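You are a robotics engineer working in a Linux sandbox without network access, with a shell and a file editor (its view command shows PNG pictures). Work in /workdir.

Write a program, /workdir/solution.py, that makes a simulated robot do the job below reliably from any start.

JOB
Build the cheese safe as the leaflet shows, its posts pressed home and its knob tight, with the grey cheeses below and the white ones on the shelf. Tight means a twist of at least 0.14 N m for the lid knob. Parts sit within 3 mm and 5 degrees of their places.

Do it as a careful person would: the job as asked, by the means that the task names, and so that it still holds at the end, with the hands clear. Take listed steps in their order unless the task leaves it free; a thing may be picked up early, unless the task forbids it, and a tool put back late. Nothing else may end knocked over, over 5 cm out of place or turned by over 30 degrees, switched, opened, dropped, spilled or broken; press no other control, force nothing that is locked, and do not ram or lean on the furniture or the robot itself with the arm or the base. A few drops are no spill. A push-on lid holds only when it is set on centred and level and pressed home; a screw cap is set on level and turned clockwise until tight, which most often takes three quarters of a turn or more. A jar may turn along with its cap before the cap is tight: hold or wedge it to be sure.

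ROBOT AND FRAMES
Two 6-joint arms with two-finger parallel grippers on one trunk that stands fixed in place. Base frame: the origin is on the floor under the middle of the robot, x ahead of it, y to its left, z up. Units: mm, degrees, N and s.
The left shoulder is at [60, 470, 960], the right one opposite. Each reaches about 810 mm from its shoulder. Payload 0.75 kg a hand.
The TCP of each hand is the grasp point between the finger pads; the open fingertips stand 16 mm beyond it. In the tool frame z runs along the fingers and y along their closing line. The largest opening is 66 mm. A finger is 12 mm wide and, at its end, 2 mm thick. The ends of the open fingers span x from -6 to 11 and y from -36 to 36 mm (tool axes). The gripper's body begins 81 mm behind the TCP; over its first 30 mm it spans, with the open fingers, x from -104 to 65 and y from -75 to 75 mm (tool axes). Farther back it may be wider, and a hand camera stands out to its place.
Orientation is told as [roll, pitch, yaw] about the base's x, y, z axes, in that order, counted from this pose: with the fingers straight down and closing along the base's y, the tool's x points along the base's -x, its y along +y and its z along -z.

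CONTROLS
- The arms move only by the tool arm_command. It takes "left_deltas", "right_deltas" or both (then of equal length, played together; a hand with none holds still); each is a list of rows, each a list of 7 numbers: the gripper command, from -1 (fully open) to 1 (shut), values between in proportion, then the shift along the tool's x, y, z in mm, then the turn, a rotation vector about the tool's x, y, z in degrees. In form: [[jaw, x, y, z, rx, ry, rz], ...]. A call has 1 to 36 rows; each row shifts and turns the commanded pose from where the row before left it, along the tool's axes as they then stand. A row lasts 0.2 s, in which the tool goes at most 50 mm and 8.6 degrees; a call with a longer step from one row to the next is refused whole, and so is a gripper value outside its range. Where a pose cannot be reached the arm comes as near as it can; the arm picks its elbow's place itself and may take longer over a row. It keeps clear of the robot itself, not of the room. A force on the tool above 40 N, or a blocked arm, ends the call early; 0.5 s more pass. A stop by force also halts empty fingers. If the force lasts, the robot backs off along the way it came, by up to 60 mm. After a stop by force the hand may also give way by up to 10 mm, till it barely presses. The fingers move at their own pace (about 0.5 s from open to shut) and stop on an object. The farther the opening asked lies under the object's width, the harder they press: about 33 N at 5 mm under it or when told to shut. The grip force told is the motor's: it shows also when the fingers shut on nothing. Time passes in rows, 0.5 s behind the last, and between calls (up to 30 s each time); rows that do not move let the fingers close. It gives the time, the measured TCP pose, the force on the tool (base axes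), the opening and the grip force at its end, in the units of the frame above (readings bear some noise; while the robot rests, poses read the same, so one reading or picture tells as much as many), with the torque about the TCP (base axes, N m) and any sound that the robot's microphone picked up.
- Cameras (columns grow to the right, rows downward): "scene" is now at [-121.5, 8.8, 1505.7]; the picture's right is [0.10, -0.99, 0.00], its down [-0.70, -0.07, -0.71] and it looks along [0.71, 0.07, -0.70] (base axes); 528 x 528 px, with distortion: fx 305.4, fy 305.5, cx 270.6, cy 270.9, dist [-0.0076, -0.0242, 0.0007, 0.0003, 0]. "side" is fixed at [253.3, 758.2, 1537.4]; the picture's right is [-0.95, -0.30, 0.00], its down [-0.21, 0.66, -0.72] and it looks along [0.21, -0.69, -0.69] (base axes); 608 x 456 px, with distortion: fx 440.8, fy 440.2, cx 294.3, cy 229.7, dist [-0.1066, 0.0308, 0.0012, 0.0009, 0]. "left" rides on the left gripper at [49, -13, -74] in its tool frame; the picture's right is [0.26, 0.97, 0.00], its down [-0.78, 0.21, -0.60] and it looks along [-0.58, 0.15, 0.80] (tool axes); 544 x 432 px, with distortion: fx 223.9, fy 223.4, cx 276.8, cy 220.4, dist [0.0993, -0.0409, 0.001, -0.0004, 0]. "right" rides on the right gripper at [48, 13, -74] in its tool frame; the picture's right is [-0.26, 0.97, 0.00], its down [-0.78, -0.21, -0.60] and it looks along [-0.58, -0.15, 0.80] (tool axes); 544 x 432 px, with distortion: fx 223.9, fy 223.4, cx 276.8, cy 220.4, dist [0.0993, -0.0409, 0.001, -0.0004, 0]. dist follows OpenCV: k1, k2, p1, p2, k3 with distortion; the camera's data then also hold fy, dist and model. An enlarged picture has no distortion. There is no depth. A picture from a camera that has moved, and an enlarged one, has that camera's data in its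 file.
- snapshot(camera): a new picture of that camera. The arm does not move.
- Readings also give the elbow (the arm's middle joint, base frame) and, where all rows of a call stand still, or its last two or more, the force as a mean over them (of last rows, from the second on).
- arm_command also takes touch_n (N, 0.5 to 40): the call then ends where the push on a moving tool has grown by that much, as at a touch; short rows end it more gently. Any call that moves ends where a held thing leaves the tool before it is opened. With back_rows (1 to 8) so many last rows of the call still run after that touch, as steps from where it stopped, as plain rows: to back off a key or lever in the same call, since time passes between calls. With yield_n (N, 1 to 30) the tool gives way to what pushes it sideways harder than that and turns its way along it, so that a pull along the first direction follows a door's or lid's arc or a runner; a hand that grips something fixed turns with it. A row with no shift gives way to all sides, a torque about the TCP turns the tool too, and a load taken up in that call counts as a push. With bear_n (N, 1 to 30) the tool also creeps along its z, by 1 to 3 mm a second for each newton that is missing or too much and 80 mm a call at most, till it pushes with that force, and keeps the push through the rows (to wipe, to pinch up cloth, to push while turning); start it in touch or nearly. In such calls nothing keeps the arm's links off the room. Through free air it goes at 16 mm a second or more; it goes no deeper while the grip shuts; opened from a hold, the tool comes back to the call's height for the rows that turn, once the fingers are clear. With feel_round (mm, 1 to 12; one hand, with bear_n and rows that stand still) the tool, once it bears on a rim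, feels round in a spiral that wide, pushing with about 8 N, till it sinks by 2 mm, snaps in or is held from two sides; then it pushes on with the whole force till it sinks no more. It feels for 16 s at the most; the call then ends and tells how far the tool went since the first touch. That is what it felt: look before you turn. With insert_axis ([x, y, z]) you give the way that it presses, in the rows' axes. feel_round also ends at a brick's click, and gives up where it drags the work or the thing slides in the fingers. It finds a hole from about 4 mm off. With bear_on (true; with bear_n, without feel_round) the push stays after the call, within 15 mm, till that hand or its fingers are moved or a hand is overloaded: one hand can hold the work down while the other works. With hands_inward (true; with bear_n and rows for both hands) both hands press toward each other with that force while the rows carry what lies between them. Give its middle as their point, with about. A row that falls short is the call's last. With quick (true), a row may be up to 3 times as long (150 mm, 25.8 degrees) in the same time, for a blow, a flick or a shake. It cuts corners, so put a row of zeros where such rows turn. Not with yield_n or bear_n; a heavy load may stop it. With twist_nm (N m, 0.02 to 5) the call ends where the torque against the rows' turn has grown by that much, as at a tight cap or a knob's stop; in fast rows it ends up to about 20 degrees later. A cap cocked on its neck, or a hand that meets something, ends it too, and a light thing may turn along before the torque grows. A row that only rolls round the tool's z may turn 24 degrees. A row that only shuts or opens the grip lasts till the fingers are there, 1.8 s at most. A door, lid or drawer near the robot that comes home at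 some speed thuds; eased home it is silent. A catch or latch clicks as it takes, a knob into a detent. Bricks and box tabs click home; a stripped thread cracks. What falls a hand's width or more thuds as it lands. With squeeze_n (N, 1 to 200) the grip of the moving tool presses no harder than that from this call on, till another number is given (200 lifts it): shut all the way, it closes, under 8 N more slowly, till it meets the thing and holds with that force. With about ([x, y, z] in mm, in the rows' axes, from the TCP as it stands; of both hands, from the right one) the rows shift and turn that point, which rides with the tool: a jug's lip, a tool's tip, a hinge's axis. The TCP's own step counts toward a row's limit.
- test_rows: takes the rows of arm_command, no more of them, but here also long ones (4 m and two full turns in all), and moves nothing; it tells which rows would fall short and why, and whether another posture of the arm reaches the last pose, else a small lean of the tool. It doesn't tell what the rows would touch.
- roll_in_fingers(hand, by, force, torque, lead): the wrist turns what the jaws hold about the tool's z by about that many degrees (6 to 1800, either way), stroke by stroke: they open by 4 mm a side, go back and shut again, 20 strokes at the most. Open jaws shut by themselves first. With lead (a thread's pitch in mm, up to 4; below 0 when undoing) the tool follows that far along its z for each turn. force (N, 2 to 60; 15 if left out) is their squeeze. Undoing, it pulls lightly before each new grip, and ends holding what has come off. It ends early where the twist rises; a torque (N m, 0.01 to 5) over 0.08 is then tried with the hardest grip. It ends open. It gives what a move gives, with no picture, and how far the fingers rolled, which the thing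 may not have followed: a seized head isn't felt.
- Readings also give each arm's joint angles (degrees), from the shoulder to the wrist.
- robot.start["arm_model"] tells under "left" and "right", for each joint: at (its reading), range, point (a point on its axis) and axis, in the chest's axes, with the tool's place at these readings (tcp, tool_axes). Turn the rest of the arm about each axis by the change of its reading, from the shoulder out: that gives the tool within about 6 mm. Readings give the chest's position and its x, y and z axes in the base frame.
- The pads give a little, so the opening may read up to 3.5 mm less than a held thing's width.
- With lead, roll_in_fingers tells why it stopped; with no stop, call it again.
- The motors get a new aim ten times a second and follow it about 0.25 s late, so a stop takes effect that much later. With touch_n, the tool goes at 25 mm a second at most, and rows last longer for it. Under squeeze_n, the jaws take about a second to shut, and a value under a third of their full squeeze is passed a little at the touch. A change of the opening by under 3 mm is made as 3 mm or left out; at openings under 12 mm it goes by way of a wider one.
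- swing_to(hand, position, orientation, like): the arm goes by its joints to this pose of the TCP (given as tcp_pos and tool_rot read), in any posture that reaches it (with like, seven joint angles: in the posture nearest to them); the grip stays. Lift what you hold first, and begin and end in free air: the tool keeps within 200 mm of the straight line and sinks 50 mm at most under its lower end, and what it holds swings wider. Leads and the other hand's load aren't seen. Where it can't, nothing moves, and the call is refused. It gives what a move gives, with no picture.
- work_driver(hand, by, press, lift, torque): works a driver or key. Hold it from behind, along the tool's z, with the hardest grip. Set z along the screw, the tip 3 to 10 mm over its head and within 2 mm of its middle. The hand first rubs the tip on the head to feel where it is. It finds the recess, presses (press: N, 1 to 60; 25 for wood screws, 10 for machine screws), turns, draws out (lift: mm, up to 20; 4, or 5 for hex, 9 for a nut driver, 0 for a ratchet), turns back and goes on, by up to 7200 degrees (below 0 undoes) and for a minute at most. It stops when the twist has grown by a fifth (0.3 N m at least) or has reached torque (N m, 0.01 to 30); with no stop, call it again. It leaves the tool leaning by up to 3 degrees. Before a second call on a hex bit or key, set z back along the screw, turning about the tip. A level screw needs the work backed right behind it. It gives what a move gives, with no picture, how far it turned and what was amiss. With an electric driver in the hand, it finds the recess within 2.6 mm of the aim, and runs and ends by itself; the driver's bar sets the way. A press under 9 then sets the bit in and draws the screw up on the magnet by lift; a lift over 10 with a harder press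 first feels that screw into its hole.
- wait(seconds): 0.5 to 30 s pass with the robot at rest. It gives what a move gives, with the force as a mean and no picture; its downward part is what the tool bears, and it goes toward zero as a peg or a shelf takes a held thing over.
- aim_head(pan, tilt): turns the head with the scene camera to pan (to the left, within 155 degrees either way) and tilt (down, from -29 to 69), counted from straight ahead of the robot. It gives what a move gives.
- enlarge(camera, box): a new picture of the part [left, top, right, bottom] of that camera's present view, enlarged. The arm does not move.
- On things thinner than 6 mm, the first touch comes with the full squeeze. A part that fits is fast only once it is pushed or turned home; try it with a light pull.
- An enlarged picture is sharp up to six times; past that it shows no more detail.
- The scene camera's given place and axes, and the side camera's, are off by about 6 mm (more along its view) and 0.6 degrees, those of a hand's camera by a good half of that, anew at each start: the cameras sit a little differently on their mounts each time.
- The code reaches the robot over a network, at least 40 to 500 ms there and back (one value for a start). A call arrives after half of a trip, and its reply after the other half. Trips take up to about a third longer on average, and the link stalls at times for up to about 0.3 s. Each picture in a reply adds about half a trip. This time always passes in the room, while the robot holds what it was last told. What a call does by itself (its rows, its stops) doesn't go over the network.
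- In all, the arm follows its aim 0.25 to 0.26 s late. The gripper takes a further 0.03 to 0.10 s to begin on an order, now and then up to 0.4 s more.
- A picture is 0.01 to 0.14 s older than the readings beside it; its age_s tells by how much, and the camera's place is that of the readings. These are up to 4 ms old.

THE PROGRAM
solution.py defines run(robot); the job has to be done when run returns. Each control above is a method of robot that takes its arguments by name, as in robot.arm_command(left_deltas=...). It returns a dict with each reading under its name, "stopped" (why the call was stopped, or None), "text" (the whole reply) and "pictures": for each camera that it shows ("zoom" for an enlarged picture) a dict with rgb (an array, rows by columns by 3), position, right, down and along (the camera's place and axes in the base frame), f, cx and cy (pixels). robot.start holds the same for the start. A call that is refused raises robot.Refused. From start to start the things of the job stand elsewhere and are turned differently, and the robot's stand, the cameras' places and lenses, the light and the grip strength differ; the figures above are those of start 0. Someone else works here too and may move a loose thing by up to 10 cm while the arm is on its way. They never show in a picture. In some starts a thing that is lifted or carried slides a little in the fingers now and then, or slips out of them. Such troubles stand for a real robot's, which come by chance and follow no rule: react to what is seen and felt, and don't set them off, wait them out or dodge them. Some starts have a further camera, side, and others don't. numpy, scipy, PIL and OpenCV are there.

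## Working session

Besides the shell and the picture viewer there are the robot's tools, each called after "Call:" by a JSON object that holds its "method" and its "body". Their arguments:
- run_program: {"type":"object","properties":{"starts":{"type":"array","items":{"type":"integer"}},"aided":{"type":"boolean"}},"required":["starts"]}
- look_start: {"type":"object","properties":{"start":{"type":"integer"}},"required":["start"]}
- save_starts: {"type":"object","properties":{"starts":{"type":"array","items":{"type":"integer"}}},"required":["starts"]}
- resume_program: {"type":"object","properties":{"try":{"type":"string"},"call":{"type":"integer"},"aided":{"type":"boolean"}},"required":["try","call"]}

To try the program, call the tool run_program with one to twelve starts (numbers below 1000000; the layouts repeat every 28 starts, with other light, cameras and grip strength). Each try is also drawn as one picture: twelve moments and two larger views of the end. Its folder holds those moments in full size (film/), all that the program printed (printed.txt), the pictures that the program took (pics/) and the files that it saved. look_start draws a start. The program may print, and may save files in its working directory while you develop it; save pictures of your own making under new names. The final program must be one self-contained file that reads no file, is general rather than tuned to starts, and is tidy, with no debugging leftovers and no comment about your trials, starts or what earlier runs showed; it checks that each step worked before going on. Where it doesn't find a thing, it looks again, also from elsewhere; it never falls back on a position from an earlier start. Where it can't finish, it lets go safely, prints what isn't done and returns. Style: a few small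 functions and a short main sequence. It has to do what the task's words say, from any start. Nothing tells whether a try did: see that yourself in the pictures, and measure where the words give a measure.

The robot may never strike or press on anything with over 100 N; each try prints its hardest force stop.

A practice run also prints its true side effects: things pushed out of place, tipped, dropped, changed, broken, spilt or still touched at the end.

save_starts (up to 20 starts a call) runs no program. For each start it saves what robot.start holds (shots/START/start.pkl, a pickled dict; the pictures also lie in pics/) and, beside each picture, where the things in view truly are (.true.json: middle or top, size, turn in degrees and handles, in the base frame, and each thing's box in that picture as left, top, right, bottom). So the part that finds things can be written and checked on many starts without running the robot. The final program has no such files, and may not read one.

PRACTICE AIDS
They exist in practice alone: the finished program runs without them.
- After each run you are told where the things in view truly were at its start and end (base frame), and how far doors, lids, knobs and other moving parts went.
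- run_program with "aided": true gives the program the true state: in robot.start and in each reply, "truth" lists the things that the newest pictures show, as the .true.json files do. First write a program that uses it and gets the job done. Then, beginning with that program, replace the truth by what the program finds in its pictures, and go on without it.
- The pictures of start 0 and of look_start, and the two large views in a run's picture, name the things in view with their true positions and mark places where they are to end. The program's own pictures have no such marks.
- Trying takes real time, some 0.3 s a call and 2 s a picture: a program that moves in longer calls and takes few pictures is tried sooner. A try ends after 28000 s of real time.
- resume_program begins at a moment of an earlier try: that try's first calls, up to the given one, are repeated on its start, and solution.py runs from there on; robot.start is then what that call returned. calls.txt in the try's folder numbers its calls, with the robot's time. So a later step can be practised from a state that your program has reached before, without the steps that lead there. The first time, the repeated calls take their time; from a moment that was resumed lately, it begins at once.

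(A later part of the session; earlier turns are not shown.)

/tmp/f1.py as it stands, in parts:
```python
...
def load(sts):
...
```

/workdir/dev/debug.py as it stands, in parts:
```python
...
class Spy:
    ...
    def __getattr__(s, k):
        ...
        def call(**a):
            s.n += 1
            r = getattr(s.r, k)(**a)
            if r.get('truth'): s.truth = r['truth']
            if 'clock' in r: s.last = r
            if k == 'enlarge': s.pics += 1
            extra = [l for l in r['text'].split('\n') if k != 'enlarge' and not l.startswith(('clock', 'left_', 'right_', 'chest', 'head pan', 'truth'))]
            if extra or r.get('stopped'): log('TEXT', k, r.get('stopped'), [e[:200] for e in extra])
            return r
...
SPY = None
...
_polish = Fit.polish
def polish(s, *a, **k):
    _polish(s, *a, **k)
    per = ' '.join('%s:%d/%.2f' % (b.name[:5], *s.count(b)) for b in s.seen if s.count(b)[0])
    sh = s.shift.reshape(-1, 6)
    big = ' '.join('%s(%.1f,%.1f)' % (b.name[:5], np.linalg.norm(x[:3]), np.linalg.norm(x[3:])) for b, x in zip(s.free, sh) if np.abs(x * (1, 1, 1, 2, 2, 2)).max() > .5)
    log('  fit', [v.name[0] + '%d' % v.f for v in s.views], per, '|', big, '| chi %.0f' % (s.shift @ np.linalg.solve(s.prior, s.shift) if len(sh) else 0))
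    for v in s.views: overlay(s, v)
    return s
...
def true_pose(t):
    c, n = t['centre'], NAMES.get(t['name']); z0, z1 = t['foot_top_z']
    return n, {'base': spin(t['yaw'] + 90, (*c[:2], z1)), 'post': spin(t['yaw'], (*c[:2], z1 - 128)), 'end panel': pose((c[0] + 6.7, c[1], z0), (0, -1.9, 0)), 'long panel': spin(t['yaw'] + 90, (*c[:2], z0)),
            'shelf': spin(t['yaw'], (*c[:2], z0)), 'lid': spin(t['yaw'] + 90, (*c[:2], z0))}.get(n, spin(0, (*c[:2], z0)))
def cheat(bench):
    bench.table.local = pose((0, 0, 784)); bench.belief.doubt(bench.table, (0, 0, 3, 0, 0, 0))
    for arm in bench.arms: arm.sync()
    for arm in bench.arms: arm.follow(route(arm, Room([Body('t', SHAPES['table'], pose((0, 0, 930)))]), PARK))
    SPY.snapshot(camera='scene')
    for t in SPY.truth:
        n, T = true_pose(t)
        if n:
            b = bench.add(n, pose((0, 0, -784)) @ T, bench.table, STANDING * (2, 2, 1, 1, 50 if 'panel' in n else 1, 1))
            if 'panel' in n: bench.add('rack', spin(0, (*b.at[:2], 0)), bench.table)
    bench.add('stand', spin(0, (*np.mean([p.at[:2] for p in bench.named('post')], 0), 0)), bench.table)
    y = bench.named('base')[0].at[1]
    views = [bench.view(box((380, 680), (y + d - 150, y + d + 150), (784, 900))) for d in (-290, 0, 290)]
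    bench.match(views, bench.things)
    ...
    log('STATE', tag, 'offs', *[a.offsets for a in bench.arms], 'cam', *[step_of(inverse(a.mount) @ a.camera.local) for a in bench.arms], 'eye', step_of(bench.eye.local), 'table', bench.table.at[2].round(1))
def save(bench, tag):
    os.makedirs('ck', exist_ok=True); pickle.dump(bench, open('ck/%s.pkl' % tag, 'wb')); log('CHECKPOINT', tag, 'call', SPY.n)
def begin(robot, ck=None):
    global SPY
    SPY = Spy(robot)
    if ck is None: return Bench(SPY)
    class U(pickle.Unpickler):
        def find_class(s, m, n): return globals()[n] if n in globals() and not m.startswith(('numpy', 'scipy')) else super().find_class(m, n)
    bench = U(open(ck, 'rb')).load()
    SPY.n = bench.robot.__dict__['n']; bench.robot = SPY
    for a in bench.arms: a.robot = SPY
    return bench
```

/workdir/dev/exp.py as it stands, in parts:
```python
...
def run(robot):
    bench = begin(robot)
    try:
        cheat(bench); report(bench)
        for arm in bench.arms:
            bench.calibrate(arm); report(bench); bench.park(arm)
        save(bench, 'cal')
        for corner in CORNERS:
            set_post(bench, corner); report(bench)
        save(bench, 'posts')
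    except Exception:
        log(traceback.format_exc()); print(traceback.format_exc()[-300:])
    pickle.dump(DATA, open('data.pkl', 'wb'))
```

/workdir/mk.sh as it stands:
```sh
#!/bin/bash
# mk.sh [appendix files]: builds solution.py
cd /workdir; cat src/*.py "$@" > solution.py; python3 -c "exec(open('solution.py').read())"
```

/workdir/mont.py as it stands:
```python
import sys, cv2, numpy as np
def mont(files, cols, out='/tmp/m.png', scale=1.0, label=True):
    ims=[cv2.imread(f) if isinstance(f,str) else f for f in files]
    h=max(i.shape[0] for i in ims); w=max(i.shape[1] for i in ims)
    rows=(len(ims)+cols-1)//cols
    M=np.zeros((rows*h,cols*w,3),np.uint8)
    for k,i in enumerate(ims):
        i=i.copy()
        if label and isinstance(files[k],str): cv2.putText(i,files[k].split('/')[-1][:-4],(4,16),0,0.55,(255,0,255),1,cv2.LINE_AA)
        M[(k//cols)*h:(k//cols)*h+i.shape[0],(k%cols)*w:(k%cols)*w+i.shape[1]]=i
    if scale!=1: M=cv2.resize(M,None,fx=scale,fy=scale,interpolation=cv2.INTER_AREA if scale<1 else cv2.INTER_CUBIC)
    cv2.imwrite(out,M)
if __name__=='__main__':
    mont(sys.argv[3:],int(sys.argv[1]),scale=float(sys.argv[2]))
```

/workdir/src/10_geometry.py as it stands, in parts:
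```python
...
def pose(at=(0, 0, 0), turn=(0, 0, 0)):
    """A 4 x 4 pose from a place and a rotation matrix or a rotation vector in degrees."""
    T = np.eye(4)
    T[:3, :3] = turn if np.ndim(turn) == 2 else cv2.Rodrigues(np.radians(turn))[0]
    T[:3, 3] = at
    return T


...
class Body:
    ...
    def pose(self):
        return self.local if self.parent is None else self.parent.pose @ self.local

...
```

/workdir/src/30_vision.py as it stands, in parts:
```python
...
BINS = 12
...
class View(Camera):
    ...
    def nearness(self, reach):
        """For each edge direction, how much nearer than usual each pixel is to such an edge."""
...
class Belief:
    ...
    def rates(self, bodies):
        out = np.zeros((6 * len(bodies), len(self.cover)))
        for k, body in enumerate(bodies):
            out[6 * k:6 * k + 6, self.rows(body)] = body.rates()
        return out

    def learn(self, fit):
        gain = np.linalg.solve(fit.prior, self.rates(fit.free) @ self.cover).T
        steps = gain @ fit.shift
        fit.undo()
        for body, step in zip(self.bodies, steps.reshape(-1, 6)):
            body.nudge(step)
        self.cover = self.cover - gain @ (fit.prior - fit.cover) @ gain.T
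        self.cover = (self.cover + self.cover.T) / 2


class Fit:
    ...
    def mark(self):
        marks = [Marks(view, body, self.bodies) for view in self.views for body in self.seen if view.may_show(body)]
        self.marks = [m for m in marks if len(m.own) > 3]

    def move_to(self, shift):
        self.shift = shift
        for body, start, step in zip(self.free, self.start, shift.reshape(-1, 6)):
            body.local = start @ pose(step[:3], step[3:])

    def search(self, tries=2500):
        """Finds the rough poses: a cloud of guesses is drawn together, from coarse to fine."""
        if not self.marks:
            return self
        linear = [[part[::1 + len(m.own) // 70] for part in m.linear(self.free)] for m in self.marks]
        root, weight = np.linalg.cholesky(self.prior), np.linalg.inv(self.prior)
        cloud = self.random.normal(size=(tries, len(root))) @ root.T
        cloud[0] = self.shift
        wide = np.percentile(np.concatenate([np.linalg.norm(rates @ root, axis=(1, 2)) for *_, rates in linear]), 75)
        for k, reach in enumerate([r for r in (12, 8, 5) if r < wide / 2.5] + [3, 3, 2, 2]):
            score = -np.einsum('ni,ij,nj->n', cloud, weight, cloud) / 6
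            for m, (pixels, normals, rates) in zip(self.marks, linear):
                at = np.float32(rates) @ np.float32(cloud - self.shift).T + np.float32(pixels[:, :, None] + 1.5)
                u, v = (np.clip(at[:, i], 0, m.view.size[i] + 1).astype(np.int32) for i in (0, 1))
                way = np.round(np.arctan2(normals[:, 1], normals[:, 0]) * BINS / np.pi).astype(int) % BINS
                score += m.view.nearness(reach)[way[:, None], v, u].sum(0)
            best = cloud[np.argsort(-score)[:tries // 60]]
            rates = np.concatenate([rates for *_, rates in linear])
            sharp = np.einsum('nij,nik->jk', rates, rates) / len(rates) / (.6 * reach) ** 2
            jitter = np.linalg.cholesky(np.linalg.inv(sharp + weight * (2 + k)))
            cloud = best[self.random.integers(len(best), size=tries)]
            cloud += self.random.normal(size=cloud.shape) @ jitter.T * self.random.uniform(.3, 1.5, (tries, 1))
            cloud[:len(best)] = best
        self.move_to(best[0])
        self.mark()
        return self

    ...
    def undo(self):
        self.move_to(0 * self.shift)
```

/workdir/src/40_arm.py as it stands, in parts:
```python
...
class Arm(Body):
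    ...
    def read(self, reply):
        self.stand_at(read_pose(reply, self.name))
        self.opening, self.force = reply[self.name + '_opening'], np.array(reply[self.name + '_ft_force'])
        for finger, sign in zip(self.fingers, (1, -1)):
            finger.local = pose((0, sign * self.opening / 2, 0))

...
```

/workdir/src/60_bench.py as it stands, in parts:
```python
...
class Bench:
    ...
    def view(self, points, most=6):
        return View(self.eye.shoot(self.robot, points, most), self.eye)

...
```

```bash
cd /workdir; cut -c1-330 runs/012_start0/log.txt; ls runs/012_start0
```

```text
   3    9.3 TEXT arm_command None ["left joints allow a turn about the tool's z of: [180.0, -160.0]"]
   4   11.3 TEXT arm_command None ["left joints allow a turn about the tool's z of: [170.0, -170.0]"]
   4   11.3   move l 42 at [ 410.   688.6 1136.8] err [-0.63 -0.5   1.65] [ 0.16 -0.25  0.  ] F [2.2 1.3 2.2] op 65.9  
   5   19.1 TEXT arm_command None ["right joints allow a turn about the tool's z of: [170.0, -180.0]"]
   6   20.4 TEXT arm_command None ["right joints allow a turn about the tool's z of: [170.0, -170.0]"]
   6   20.4   move r 39 at [ 410.5 -688.2 1136.4] err [-0.13  0.9   1.25] [-0.18 -0.12 -0.14] F [ 2.6 -1.3  1.6] op 65.9  
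   7   20.4 TEXT snapshot None ['taken']
  10   20.4   fit ['s1146', 's1264', 's1077'] base:232/0.95 end p:261/0.90 long :219/0.88 end p:192/0.88 long :167/0.92 shelf:220/0.87 grey :68/0.69 grey :36/0.92 white:73/1.00 white:30/1.00 lid:206/0.99 post:244/0.83 post:123/0.78 post:108/0.79 post:110/0.78 knob:28/0.82 | scene(14.3,0.3) table(0.9,0.0) base(0.7,0.1) end p(7.6,
  10   20.4 STATE  offs [0. 0. 0. 0. 0. 0.] [0. 0. 0. 0. 0. 0.] cam [0. 0. 0. 0. 0. 0.] [0. 0. 0. 0. 0. 0.] eye [ -1.92   1.68 -14.03   0.22  -0.04  -0.21] table 783.1
  11   30.4 TEXT arm_command None ["left joints allow a turn about the tool's z of: [80.0, -270.0]"]
  12   36.3 TEXT arm_command None ["left joints allow a turn about the tool's z of: [0.0, -340.0]"]
  12   36.3   move l 31 at [ 449.3  210.4 1054.5] err [-0.02  0.5  -0.57] [0.13 0.27 0.3 ] F [-2.5  2.1 -1.5] op 65.9  
  13   36.3   fit ['l221'] finge:59/0.86 finge:59/0.88 | left(6.2,0.1) | chi 3
  13   36.3   fit ['l221'] base:139/0.99 end p:62/0.68 shelf:131/0.81 grey :24/1.00 grey :7/1.00 white:19/1.00 white:23/1.00 lid:34/0.91 post:40/0.72 post:56/0.75 post:63/0.81 post:67/0.85 | left(3.5,0.8) hand(0.7,0.2) end p(0.5,0.5) | chi 4
  14   40.0 TEXT arm_command None ["left joints allow a turn about the tool's z of: [60.0, -280.0]"]
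  14   40.0   move l 9 at [ 449.4  208.4 1055.6] err [ 0.11 -1.46  0.55] [-0.21  0.02 -0.01] F [ 2.7 -2.7  1.1] op 17.6  
  15   40.0   fit ['l221'] finge:50/0.92 finge:49/0.96 |  | chi 0
  15   40.0 Traceback (most recent call last):
  File "solution.py", line 1122, in run
    bench.calibrate(arm); report(bench); bench.park(arm)
    ~~~~~~~~~~~~~~~^^^^^
  File "solution.py", line 916, in calibrate
    if not self.match(views, self.things):
           ~~~~~~~~~~^^^^^^^^^^^^^^^^^^^^
  File "solution.py", line 880, in match
    fit = Fit(views, seen, bodies, self.belief).search().polish()
          ~~~~~~~~~~~~~~~~~~~~~~~~~~~~~~~~~~~~~~~~~~~~^^
  File "solution.py", line 473, in search
    root, weight = np.linalg.cholesky(self.prior), np.linalg.inv(self.prior)
                   ~~~~~~~~~~~~~~~~~~^^^^^^^^^^^^
    r = gufunc(a, signature=signature)
    raise LinAlgError("Matrix is not positive definite")
numpy.linalg.LinAlgError: Matrix is not positive definite

calls.txt
data.pkl
film
film.png
log.txt
ov
pics
printed.txt
solution.py
```

```bash
cd /workdir; python3 - <<'EOF'
s=open('/workdir/src/30_vision.py').read()
s=s.replace('''        gain = np.linalg.solve(fit.prior, self.rates(fit.free) @ self.cover).T
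        steps = gain @ fit.shift
        fit.undo()
        for body, step in zip(self.bodies, steps.reshape(-1, 6)):''','''        shift = fit.shift
        fit.undo()
        gain = np.linalg.solve(fit.prior, self.rates(fit.free) @ self.cover).T
        for body, step in zip(self.bodies, (gain @ shift).reshape(-1, 6)):''')
open('/workdir/src/30_vision.py','w').write(s)
s=open('/workdir/dev/debug.py').read()
s=s.replace("'head pan', 'truth'))]","'head pan', 'truth', 'left joints', 'right joints', 'taken'))]")
s=s.replace("pose((c[0] + 6.7, c[1], z0), (0, -1.9, 0))","pose((c[0] + 6.7, c[1], z0), (0, -1.9, 0))")
open('/workdir/dev/debug.py','w').write(s)
EOF
sed -i 's/print(traceback.format_exc()\[-300:\])/print(traceback.format_exc()[-100:])/' dev/exp.py; ./mk.sh dev/debug.py dev/exp.py; grep "s1146" runs/012_start0/log.txt | cut -c300-; python3 mont.py 3 0.55 runs/012_start0/ov/*.jpg
```

```text
9,0.0) base(0.7,0.1) end p(7.6,3.4) long (0.8,0.9) end p(5.7,2.5) long (0.3,0.4) shelf(0.9,0.0) grey (0.7,0.0) white(1.1,0.0) white(0.7,0.0) lid(0.8,0.4) post(1.3,1.3) post(1.3,0.1) post(1.4,0.0) post(1.2,0.1) knob(2.3,0.0) | chi 41
```

View /tmp/m.png

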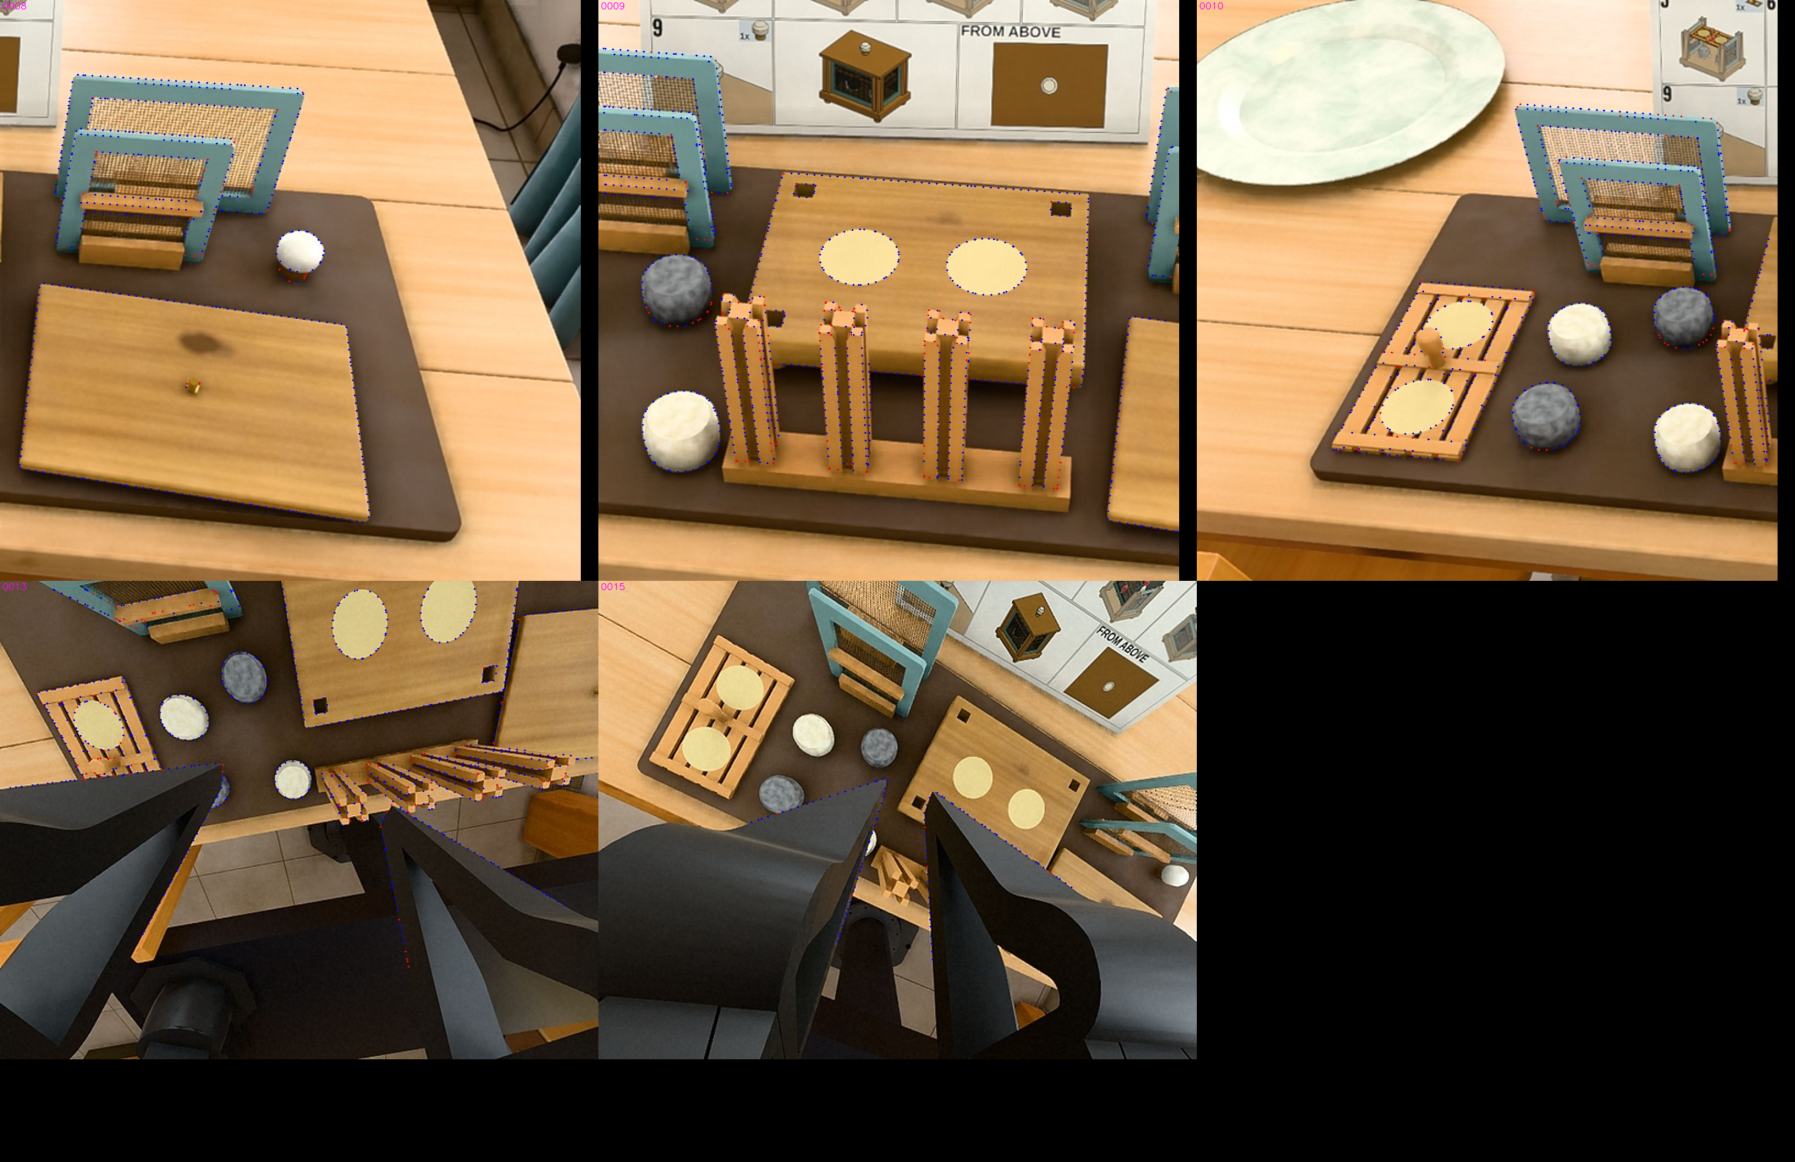

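```bash
cd /workdir; python3 - <<'EOF'
s=open('/workdir/src/30_vision.py').read()
a=s.index('    def search(self'); b=s.index('    def polish(')
s=s[:a]+'''    def search(self, tries=2000):
        """Finds the rough poses: a cloud of guesses along the six least known ways is drawn together."""
        if not self.marks:
            return self
        linear = [[part[::1 + len(m.own) // 70] for part in m.linear(self.free)] for m in self.marks]
        root = np.linalg.cholesky(self.prior)
        flow = np.concatenate([rates for *_, rates in linear]) @ root
        power, ways = np.linalg.eigh(np.einsum('nij,nik->jk', flow, flow) / len(flow))
        power, ways = power[-6:], root @ ways[:, -6:]
        cloud = self.random.normal(size=(tries, 6)) * self.random.uniform(.5, 1.5, (tries, 1))
        cloud[0] = 0
        for k, reach in enumerate([r for r in (12, 8, 5) if r < np.sqrt(power.sum()) / 2] + [3, 3, 2, 2]):
            score = -(cloud ** 2).sum(1) / 6
            for m, (pixels, normals, rates) in zip(self.marks, linear):
                at = np.float32(rates @ ways) @ np.float32(cloud.T) + np.float32(pixels[:, :, None] + 1.5)
                u, v = (np.clip(at[:, i], 0, m.view.size[i] + 1).astype(np.int32) for i in (0, 1))
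                way = np.round(np.arctan2(normals[:, 1], normals[:, 0]) * BINS / np.pi).astype(int) % BINS
                score += m.view.nearness(reach)[way[:, None], v, u].sum(0)
            best = cloud[np.argsort(-score)[:tries // 60]]
            jitter = self.random.uniform(.3, 1.5, (tries, 1)) / np.sqrt(power / (.6 * reach) ** 2 + 2 + k)
            cloud = best[self.random.integers(len(best), size=tries)] + jitter * self.random.normal(size=cloud.shape)
            cloud[:len(best)] = best
        self.move_to(ways @ best[0])
        self.mark()
        return self

'''+s[b:]
open('/workdir/src/30_vision.py','w').write(s)
s=open('/workdir/dev/debug.py').read()
s=s.replace("STANDING * (2, 2, 1, 1, 50 if 'panel' in n else 1, 1))","STANDING * (1, 1, 1, 1, 20 if 'panel' in n else 1, 1))")
open('/workdir/dev/debug.py','w').write(s)
EOF
./mk.sh dev/debug.py dev/exp.py
```

```text
(no output)
```

Call:
{"method": "run_program", "body": {"starts": [0], "aided": true}}

```text
start 0: the program ran to its end; ended at 75 s after 23 calls; force stops 0; side effects: none; picture: runs/013_start0/film.png
truly, at the start (base frame, mm): cheese safe base middle [560.0, 80.0, 805.0], turned -90.0 degrees; end panel middle [596.0, 300.0, 848.0], turned -90.0 degrees; long panel middle [665.0, 330.0, 848.0], turned -90.0 degrees; end panel middle [596.0, -140.0, 848.0], turned -90.0 degrees; long panel middle [665.0, -170.0, 848.0], turned -90.0 degrees; slatted shelf middle [475.0, 445.0, 805.0], turned 0.0 degrees; grey goat cheese middle [538.0, 254.0, 800.0], turned -178.0 degrees; grey goat cheese middle [422.0, 335.0, 800.0], turned -90.0 degrees; white goat cheese middle [414.0, 222.0, 800.0], turned 175.0 degrees; white goat cheese middle [510.0, 335.0,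 800.0], turned -90.0 degrees; cheese safe lid middle [454.0, -175.0, 797.0], turned -95.0 degrees; corner post middle [405.0, 170.0, 857.0], turned 180.0 degrees; corner post middle [405.0, 110.0, 857.0], turned 180.0 degrees; corner post middle [405.0, 50.0, 857.0], turned 180.0 degrees; corner post middle [405.0, -10.0, 857.0], turned 180.0 degrees; lid knob middle [597.0, -270.0, 802.0], turned 153.0 degrees
truly, at the end (base frame, mm): cheese safe base middle [560.0, 80.0, 805.0], turned -90.0 degrees; end panel middle [596.0, 300.0, 848.0], turned -90.0 degrees; long panel middle [665.0, 330.0, 848.0], turned -90.0 degrees; end panel middle [596.0, -140.0, 848.0], turned -90.0 degrees; long panel middle [665.0, -170.0, 848.0], turned -90.0 degrees; slatted shelf middle [475.0, 445.0, 805.0], turned 0.0 degrees; grey goat cheese middle [538.0, 254.0, 800.0], turned -178.0 degrees; grey goat cheese middle [422.0, 335.0, 800.0], turned -90.0 degrees; white goat cheese middle [414.0, 222.0, 800.0], turned 175.0 degrees; white goat cheese middle [510.0, 335.0, 800.0], turned -90.0 degrees; cheese safe lid middle [454.0, -175.0, 797.0], turned -95.0 degrees; corner post middle [405.0, 170.0, 857.0], turned 180.0 degrees; corner post middle [405.0, 110.0, 857.0], turned 180.0 degrees; corner post middle [405.0, 50.0, 857.0], turned 180.0 degrees; corner post middle [405.0, -10.0, 857.0], turned 180.0 degrees; lid knob middle [597.0, -270.0, 802.0], turned 153.0 degrees
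pickle.PicklingError: Can't pickle <class '<run_path>.Bench'>: import of module '<run_path>' failed
```

```bash
cd /workdir; python3 - <<'EOF'
s=open('/workdir/dev/debug.py').read()
s=s.replace("def save(bench, tag):\n","""def register():
    import sys, types
    m = sys.modules['sol'] = types.ModuleType('sol')
    for k, v in list(globals().items()):
        if isinstance(v, type) and v.__module__ in (__name__, 'sol', 'builtins') and k[0].isupper(): v.__module__ = 'sol'; setattr(m, k, v)
def save(bench, tag):
""")
a=s.index("    class U(pickle"); b=s.index("    SPY.n = bench")
s=s[:a]+"    bench = pickle.load(open(ck, 'rb'))\n"+s[b:]
s=s.replace("    SPY = Spy(robot)\n","    SPY = Spy(robot); register()\n")
open('/workdir/dev/debug.py','w').write(s)
EOF
./mk.sh dev/debug.py dev/exp.py; grep -v "^  File\|^    " runs/013_start0/log.txt | cut -c1-420; python3 - <<'EOF'
import os; os.chdir('/tmp')
exec(open('/workdir/solution.py').read())
class R: 
    start=pickle.load(open('/workdir/shots/0/start.pkl','rb')); Refused=Exception
b=begin(R()); save(b,'x'); print(begin(R(),'ck/x.pkl').arms[0].q)
EOF
```

```text
   4   11.3   move l 42 at [ 410.   688.6 1136.8] err [-0.63 -0.5   1.65] [ 0.16 -0.25  0.  ] F [2.2 1.3 2.2] op 65.9  
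   6   20.4   move r 39 at [ 410.5 -688.2 1136.4] err [-0.13  0.9   1.25] [-0.18 -0.12 -0.14] F [ 2.6 -1.3  1.6] op 65.9  
  10   20.4   fit ['s1146', 's1264', 's1077'] base:225/0.96 end p:263/0.81 long :220/0.86 end p:198/0.78 long :168/0.93 shelf:220/0.88 grey :68/0.66 grey :35/0.86 white:74/1.00 white:32/1.00 lid:206/0.99 post:244/0.81 post:117/0.86 post:105/0.82 post:109/0.76 knob:30/0.90 | scene(13.8,0.3) table(1.2,0.0) end p(2.3,1.0) long (0.5,0.8) end p(2.2,0.8) long (0.2,0.3) shelf(0.7,0.0) white(0.6,0.0) lid(1.1,0.4) post(0.6,1.
  10   20.4 STATE  offs [0. 0. 0. 0. 0. 0.] [0. 0. 0. 0. 0. 0.] cam [0. 0. 0. 0. 0. 0.] [0. 0. 0. 0. 0. 0.] eye [ -2.55   0.56 -13.51   0.16  -0.01  -0.23] table 782.8
  12   35.7   move l 31 at [ 449.8  210.2 1055. ] err [0.01 0.27 0.18] [-0.04 -0.09 -0.  ] F [-1.9  1.5 -1. ] op 65.9  
  13   35.7   fit ['l221'] finge:53/0.91 finge:60/0.88 | left(6.1,0.1) | chi 3
  13   35.7   fit ['l221'] base:143/0.97 end p:73/0.55 shelf:122/0.87 grey :25/1.00 grey :7/1.00 white:20/1.00 white:23/1.00 lid:34/0.91 post:40/0.78 post:56/0.75 post:63/0.79 post:68/0.87 | left(3.8,0.9) hand(0.7,0.2) end p(0.2,0.5) | chi 4
  14   38.9   move l 9 at [ 450.2  208.4 1055.7] err [ 0.45 -1.5   0.85] [-0.09  0.09 -0.46] F [ 2.7 -2.6  1.1] op 17.6  
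  15   38.9   fit ['l221'] finge:51/0.92 finge:51/0.98 |  | chi 0
  15   38.9   fit ['l221'] base:133/0.95 end p:114/0.90 long :44/0.77 end p:60/0.85 long :35/0.71 shelf:200/0.82 grey :18/1.00 grey :18/1.00 white:6/1.00 white:20/1.00 lid:28/0.89 post:36/0.53 post:7/0.57 knob:14/0.71 | left(2.7,0.3) hand(2.2,0.3) end p(0.1,0.3) | chi 6
  15   38.9 STATE  offs [-0.37  0.25 -0.05  0.38  0.54 -0.02] [0. 0. 0. 0. 0. 0.] cam [-0.13 -3.    5.4  -0.   -0.03 -0.13] [0. 0. 0. 0. 0. 0.] eye [ -2.52   0.6  -13.79   0.16  -0.01  -0.23] table 782.8
  16   47.3   move l 35 at [ 409.8  688.1 1135.8] err [-0.79 -1.02  0.63] [-0.04  0.09 -0.02] F [ 0.1 -0.7 -1.1] op 17.6  
  18   62.3   move r 34 at [ 450.5 -131.5 1053.7] err [ 0.68 -1.41 -1.09] [-0.09 -0.04 -0.23] F [-2.7 -3.  -2.4] op 65.9  
  19   62.3   fit ['r221'] finge:57/0.96 finge:57/0.95 | right(8.4,0.1) | chi 6
  19   62.3   fit ['r221'] base:141/0.96 end p:67/0.61 long :4/1.00 grey :13/0.69 white:13/1.00 lid:87/0.97 post:30/0.87 post:67/0.85 post:64/0.81 post:49/0.73 knob:20/0.80 | right(5.7,2.6) hand(1.3,0.5) table(0.7,0.0) | chi 6
  20   65.2   move r 8 at [ 450.3 -129.6 1054.9] err [0.46 0.49 0.15] [0.13 0.11 0.36] F [1.9 2.9 0.5] op 17.6  
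  21   65.2   fit ['r221'] finge:35/1.00 finge:56/0.95 |  | chi 0
  21   65.2   fit ['r221'] base:104/0.97 end p:40/0.93 long :24/0.88 end p:107/0.84 long :90/0.74 shelf:6/0.00 grey :7/0.86 lid:66/0.97 post:12/0.67 knob:18/0.78 | hand(0.4,0.3) | chi 2
  21   65.2 STATE  offs [-0.35  0.23 -0.1   0.36  0.59 -0.02] [ 1.51 -0.15  0.1  -2.76 -1.02  1.51] cam [-0.12 -3.    5.38 -0.01 -0.03 -0.13] [ 4.77 -0.07  6.92  0.1   0.13 -0.03] eye [ -2.47   0.19 -14.     0.16  -0.01  -0.23] table 783.5
  23   74.7   move r 38 at [ 409.6 -688.7 1134.7] err [-1.02  0.42 -0.49] [-0.   -0.16 -0.02] F [ 1.9 -1.6  1.2] op 17.6  
  23   74.7 Traceback (most recent call last):
_pickle.PicklingError: Can't pickle <class '<run_path>.Bench'>: import of module '<run_path>' failed

[59.75  9.22 72.15  0.01 99.79 59.55]
```

Call:
{"method": "run_program", "body": {"starts": [0], "aided": true}}

```text
start 0: the program ran to its end; ended at 375 s after 235 calls; force stops 0; side effects: none; picture: runs/014_start0/film.png
truly, at the start (base frame, mm): cheese safe base middle [560.0, 80.0, 805.0], turned -90.0 degrees; end panel middle [596.0, 300.0, 848.0], turned -90.0 degrees; long panel middle [665.0, 330.0, 848.0], turned -90.0 degrees; end panel middle [596.0, -140.0, 848.0], turned -90.0 degrees; long panel middle [665.0, -170.0, 848.0], turned -90.0 degrees; slatted shelf middle [475.0, 445.0, 805.0], turned 0.0 degrees; grey goat cheese middle [538.0, 254.0, 800.0], turned -178.0 degrees; grey goat cheese middle [422.0, 335.0, 800.0], turned -90.0 degrees; white goat cheese middle [414.0, 222.0, 800.0], turned 175.0 degrees; white goat cheese middle [510.0, 335.0, 800.0], turned -90.0 degrees; cheese safe lid middle [454.0, -175.0, 797.0], turned -95.0 degrees; corner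 post middle [405.0, 170.0, 857.0], turned 180.0 degrees; corner post middle [405.0, 110.0, 857.0], turned 180.0 degrees; corner post middle [405.0, 50.0, 857.0], turned 180.0 degrees; corner post middle [405.0, -10.0, 857.0], turned 180.0 degrees; lid knob middle [597.0, -270.0, 802.0], turned 153.0 degrees
truly, at the end (base frame, mm): cheese safe base middle [560.0, 80.0, 805.0], turned -90.0 degrees; end panel middle [597.0, 300.0, 848.0], turned -90.0 degrees; long panel middle [665.0, 330.0, 848.0], turned -90.0 degrees; end panel middle [597.0, -140.0, 848.0], turned -90.0 degrees; long panel middle [665.0, -170.0, 848.0], turned -90.0 degrees; slatted shelf middle [475.0, 445.0, 805.0], turned 0.0 degrees; grey goat cheese middle [538.0, 254.0, 800.0], turned -178.0 degrees; grey goat cheese middle [422.0, 335.0, 800.0], turned -90.0 degrees; white goat cheese middle [414.0, 222.0, 800.0], turned 175.0 degrees; white goat cheese middle [510.0, 335.0, 800.0], turned -90.0 degrees; cheese safe lid middle [454.0, -175.0, 797.0], turned -95.0 degrees; corner post middle [625.0, 174.0, 883.0], turned -91.0 degrees; corner post middle [495.0, 175.0, 883.0], turned 180.0 degrees; corner post middle [489.0, -75.0, 871.0], turned 168.0 degrees; corner post middle [624.0, -16.0, 883.0], turned 89.0 degrees; lid knob middle [597.0, -270.0, 802.0], turned 153.0 degrees
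```

```bash
cd /workdir; awk '/CHECKPOINT cal/{f=1} f' runs/014_start0/log.txt | head -75 | cut -c1-260
```

```text
  23   75.0 CHECKPOINT cal call 23
  25   85.2   move l 21 at [403.8 218.2 910.3] err [ 0.23 -0.28 -0.59] [-0.    0.03 -0.07] F [0.5 0.7 0.2] op 43.7  
  26   85.2   fit ['l221'] base:148/0.92 grey :16/1.00 white:35/1.00 lid:18/0.83 post:145/0.87 post:82/0.82 post:25/0.96 post:15/1.00 | left(1.6,0.4) hand(1.5,0.2) | chi 2
  27   86.7   move l 2 at [403.7 197.3 898.7] err [-0.43  0.49  0.22] [-0.07  0.11 -0.28] F [-1.5  0.   1.1] op 43.7  
  28   86.7   fit ['l221'] base:136/0.91 white:37/1.00 lid:19/0.84 post:164/0.85 post:65/0.86 post:11/0.91 |  | chi 1
  29   88.2   move l 3 at [403.9 174.6 886.3] err [-0.6  -0.5   0.31] [0.02 0.05 0.02] F [-2.4  0.6  0.9] op 43.7  
  31   90.8   move l 3 at [404.8 173.2 913.9] err [-0.4  -0.83 -2.08] [ 0.16  0.04 -0.16] F [-0.1  0.2 -2.3] op 22.9  {'free': False}
  32   90.8   fit ['l221'] post:195/0.85 | post(1.1,0.5) | chi 1
  32   90.8   fit ['l221'] base:170/0.92 end p:14/0.86 long :9/0.56 white:26/1.00 lid:25/0.92 post:33/0.76 post:52/0.87 |  | chi 4
  34  105.0   move l 35 at [621.  174.6 955.7] err [0.52 0.01 1.02] [-0.13 -0.32 -0.06] F [ 0.9 -0.2  0.5] op 22.9  
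  35  105.0   fit ['l221'] post:194/0.88 |  | chi 0
  35  105.0   fit ['l221'] base:68/0.97 long :115/0.91 long :33/0.91 | left(0.9,0.1) hand(1.2,0.4) long (0.1,0.3) | chi 3
  36  106.6   move l 2 at [620.5 174.7 936.9] err [0.19 0.   0.98] [ 0.1  -0.03  0.01] F [ 0.2 -0.5  0.2] op 22.9  
  37  107.3   move l 1 at [620.3 174.8 936.1] err [0.  0.1 0.1] [ 0.1  -0.04 -0.09] F [ 1.7 -0.3  1.4] op 22.9  
  38  107.3   fit ['l221'] post:192/0.86 |  | chi 0
  38  107.3   fit ['l221'] base:57/0.96 long :117/0.94 long :32/0.75 |  | chi 2
  39  108.4   move l 1 at [620.4 174.8 932.6] err [0.08 0.06 1.46] [ 0.23 -0.22 -0.13] F [0.4 0.  0.7] op 22.9  
  40  109.3   move l 1 at [620.5 174.8 930.6] err [ 0.19  0.07 -0.56] [-0.07  0.08 -0.05] F [-2.3  3.7 -0.1] op 22.9  
  41  109.3   fit ['l221'] post:198/0.87 |  | chi 0
  41  109.3   fit ['l221'] base:56/0.98 long :117/0.95 long :33/0.85 |  | chi 1
  41  109.3 TRUTH [('cheese safe base', [560.0, 80.0, 805.0], 0, -90.0), ('corner post', [627.0, 176.0, 901.0], 1, -90.0), ('corner post', [405.0, 110.0, 857.0], 0, 180.0), ('corner post', [405.0, 50.0, 857.0], 0, 180.0), ('corner post', [405.0, -10.0, 857.0],
  43  110.7   move l 1 at [621.  174.7 931.2] err [ 0.75 -0.11  0.09] [ 0.18 -0.27 -0.09] F [-2.1  2.2 -0.3] op 22.9  
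  44  111.7   move l 1 at [620.5 174.7 930.7] err [ 0.24 -0.11 -0.43] [ 0.28 -0.06 -0.12] F [ 2.7 -2.1 -1.4] op 22.9  
  45  112.7   move l 1 at [619.8 173.5 926. ] err [-0.43 -1.31 -0.1 ] [-0.07  0.12 -0.12] F [-0.1 -0.2  1.1] op 22.9  {'free': False}
  45  112.7 rise 16 [ 1.42 -0.6  15.89 -0.12 -0.07 -0.12]
  46  113.6   move l 1 at [619.9 173.3 925.7] err [-0.3  -1.52  2.63] [-0.12  0.01 -0.41] F [-0.7 -0.1  2.2] op 22.9  {'free': False}
  46  113.6 rise 13 [ 1.72 -0.31 15.63 -0.01 -0.12 -0.41]
  47  114.6   move l 1 at [620.2 174.4 919.7] err [ 0.01 -0.41 -0.44] [-0.17  0.19  0.  ] F [ 0.5 -1.2  1.3] op 22.9  {'free': False}
  47  114.6 rise 10 [ 0.66 -0.27  9.55 -0.19 -0.17  0.  ]
  48  115.3   move l 1 at [620.3 174.3 917.7] err [ 0.12 -0.51  0.58] [-0.12  0.18 -0.01] F [ 0.3 -1.7  0.7] op 22.9  {'free': False}
  48  115.3 rise 7 [ 0.69 -0.15  7.56 -0.18 -0.12 -0.01]
  49  116.1   move l 1 at [620.  174.3 914.3] err [-0.25 -0.51  0.23] [-0.32  0.16  0.04] F [ 0.2 -0.6  1.5] op 22.9  {'free': False}
  49  116.1 rise 4 [ 0.99 -0.48  4.22 -0.16 -0.32  0.04]
  50  116.8   move l 1 at [620.1 174.1 914. ] err [-0.14 -0.72  1.94] [-0.22  0.06 -0.09] F [-0.5 -0.5  2.1] op 22.9  {'free': False}
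  50  116.8 rise 2 [ 1.05 -0.22  3.94 -0.06 -0.22 -0.09]
  51  117.6   move l 1 at [620.4 174.  913.9] err [ 0.16 -0.82  3.76] [-0.22 -0.05 -0.09] F [-1.  -0.5  3.1] op 22.9  {'free': False}
  51  117.6 rise 0 [ 1.15  0.23  3.76  0.05 -0.22 -0.09]
  52  118.4   move l 1 at [620.6 174.  914. ] err [ 0.38 -0.82  5.89] [-0.32 -0.26 -0.06] F [-2.  -0.3  4.6] op 22.9  {'free': False}
  52  118.4 rise -2 [ 1.3   0.76  3.91  0.26 -0.32 -0.06]
  53  119.3   move l 1 at [620.4 174.1 913.6] err [ 0.18 -0.62  3.5 ] [-0.37 -0.26  0.05] F [ 0.3 -0.7  8.6] op 22.9  {'push': (0, 0, -3), 'free': False}
  54  120.4 push 3 [ 0.99  0.56  3.61  0.26 -0.32  0.04] lag [-0.24  0.05  0.16  0.48  0.04  0.11] F [-1.6  0.4  7.8] M [-0.02, -0.11, -0.01]
  55  121.3   move l 1 at [620.3 173.6 913.5] err [ 0.09 -1.13  3.4 ] [ 0.03 -0.36 -0.36] F [ 0.8 -1.  11. ] op 22.9  {'push': (0, 0, -6), 'free': False}
  56  122.4 push 6 [ 1.09  0.62  3.44  0.36 -0.02 -0.34] lag [-0.23  0.36  0.26  1.19 -0.01 -0.46] F [ 0.5 -0.7  9.6] M [-0.07, -0.23, 0.01]
  57  123.1   move l 1 at [621.  173.9 913.1] err [ 0.8  -0.82  3.01] [-0.37 -0.37 -0.25] F [ 0.8 -0.1 10.9] op 22.9  {'push': (0, 0, -10), 'free': False}
  58  124.2 push 10 [ 1.32  1.34  3.04  0.37 -0.32 -0.27] lag [-0.16  0.7   0.59  1.63  0.07 -0.82] F [-0.8 -0.6 11.7] M [-0.08, -0.12, -0.01]
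  59  125.1 TEXT arm_command None ['heard: snap']
  59  125.1   move l 1 at [619.2 172.8 912.4] err [-1.03 -1.93  2.27] [ 0.03 -0.05 -0.16] F [-3.5  0.2 16.9] op 22.9  {'push': (0, 0, -15), 'free': False}
  60  126.2 push 15 [ 1.9  -0.96  2.27  0.05  0.03 -0.16] lag [ 0.02  1.22  1.    1.2  -0.48  0.08] F [-2.   0.9 16.1] M [0.0, -0.36, -0.12]
  61  127.1   move l 1 at [619.3 172.8 912.2] err [-0.93 -1.93  2.06] [-0.17  0.05 -0.1 ] F [-2.9  2.2 19.9] op 22.9  {'push': (0, 0, -20), 'free': False}
  62  128.2 push 20 [ 2.19 -1.17  2.13 -0.16 -0.17 -0.1 ] lag [-0.4   1.76  1.43  1.15 -0.46  0.99] F [-2.6  0.8 19.3] M [0.12, -0.39, -0.02]
  63  128.9   move l 1 at [619.5 172.7 912. ] err [-0.71 -2.02  1.89] [-0.52 -0.07 -0.01] F [-1.3  0.6 21.9] op 22.9  {'push': (0, 0, -25), 'free': False}
  64  130.0 push 25 [ 2.7  -0.62  1.89  0.07 -0.52 -0.01] lag [-0.38  2.25  1.63  2.33 -0.47 -0.06] F [-1.   0.3 23.1] M [0.16, -0.31, -0.07]
  65  130.9   move l 1 at [619.6 172.9 911.2] err [-0.62 -1.82  1.08] [-0.43  0.04 -0.04] F [-0.1 -0.6 24.6] op 22.9  {'push': (0, 0, -30), 'free': False}
  66  132.0 push 30 [ 2.38 -0.78  0.97 -0.04 -0.38 -0.05] lag [-0.37  2.69  2.    2.65 -0.58 -0.45] F [-0.7 -0.2 25.3] M [0.08, -0.36, 0.01]
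  67  133.3   move l 1 at [618.6 172.8 911.1] err [-1.62 -1.94  0.98] [-0.02  0.05 -0.14] F [-2.1  1.4  6.6] op 22.9  {'push': (0, 0, -2), 'free': False}
  68  133.3   fit ['l221'] post:208/0.89 | post(1.6,0.6) | chi 6
  68  133.3   fit ['l221'] base:61/0.95 end p:5/0.20 long :128/0.94 long :29/0.90 |  | chi 1
  68  133.3 after [-0.21 -1.02  2.52  0.34  0.58 -0.02]
  70  137.6   move l 6 at [600.9 173.1 974.2] err [-0.36 -0.02 -2.5 ] [ 0.26  0.44 -0.17] F [ 2.4 -1.1  0.1] op 43.9  {'free': False}
  71  137.6   fit ['l221'] base:93/0.96 long :117/0.97 long :40/0.80 grey :8/0.88 post:85/0.75 | post(1.5,0.3) | chi 3
  71  137.6 STATE  offs [-0.14  0.41 -0.48  0.16  1.    0.16] [ 1.57 -0.16  0.12 -2.78 -0.98  1.62] cam [-0.21 -3.03  5.46 -0.01  0.03 -0.13] [ 4.77 -0.05  6.97  0.13  0.12 -0.03] eye [ -2.62   0.2  -14.41   0.16  -0.    -0.22] table 783.5
  73  150.2   move l 32 at [ 410.9  687.9 1135.5] err [ 0.23 -1.17  0.33] [-0.07 -0.04 -0.17] F [ 1.   0.8 -2.1] op 43.9  
  75  161.6   move r 31 at [403.4 -34.3 965.8] err [-0.75  0.06  0.07] [ 0.25 -0.39  0.41] F [0.  0.4 1.7] op 43.7  
  76  161.6   fit ['r221'] base:45/0.84 end p:63/0.71 long :43/0.74 shelf:38/0.61 grey :9/0.89 grey :9/0.11 white:7/1.00 white:14/0.71 lid:26/1.00 post:139/0.93 post:37/0.59 post:50/0.64 post:99/0.78 | right(2.4,0.4) hand(2.1,0.4) | chi 5
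  77  163.4   move r 3 at [405.  -25.4 937.4] err [ 0.58 -0.8   0.58] [ 0.09 -0.38  0.06] F [-2.8 -1.2  0.9] op 43.7  
  78  163.4   fit ['r221'] base:55/0.93 end p:70/0.73 long :43/0.91 shelf:37/0.76 grey :9/0.89 grey :9/0.11 white:8/1.00 white:16/0.69 lid:24/1.00 post:135/0.92 post:40/0.68 post:61/0.52 post:130/0.82 |  | chi 3
  79  165.1   move r 3 at [404.8 -14.9 907.7] err [ 0.42 -0.05  0.22] [ 0.1  -0.42  0.1 ] F [-1.1 -1.2  1.1] op 43.7  
  81  167.6   move r 3 at [405.2 -13.2 935.9] err [ 0.01  0.82 -1.9 ] [0.03 0.02 0.19] F [-0.3 -0.2 -1.2] op 22.9  {'free': False}
  82  167.6   fit ['r221'] post:187/0.81 | post(0.9,0.5) | chi 1
  82  167.6   fit ['r221'] base:67/0.96 end p:79/0.71 long :44/0.75 shelf:39/0.64 grey :12/0.83 grey :10/0.20 white:5/1.00 white:16/0.94 lid:16/1.00 post:143/0.92 post:33/0.52 post:24/0.42 |  | chi 1
  85  186.8   move r 47 at [620.3 -14.7 977.4] err [0.22 0.57 0.07] [0.45 0.17 0.11] F [ 0.8  0.2 -0.1] op 22.9  
  86  186.8   fit ['r221'] post:186/0.83 | post(0.4,0.6) | chi 1
  86  186.8   fit ['r221'] base:60/0.90 long :11/0.64 post:5/0.20 | right(1.4,0.4) hand(3.4,0.7) table(0.5,0.0) | chi 8
  87  188.3   move r 2 at [620.1 -14.5 958.5] err [ 0.37  0.92 -0.58] [-0.03  0.16  0.27] F [-2.6 -3.6 -0.5] op 22.9  
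  88  189.4   move r 1 at [619.7 -15.2 958.9] err [-0.02  0.18 -0.27] [-0.03 -0.15 -0.  ] F [ 1.6  1.8 -1.3] op 22.9  
```

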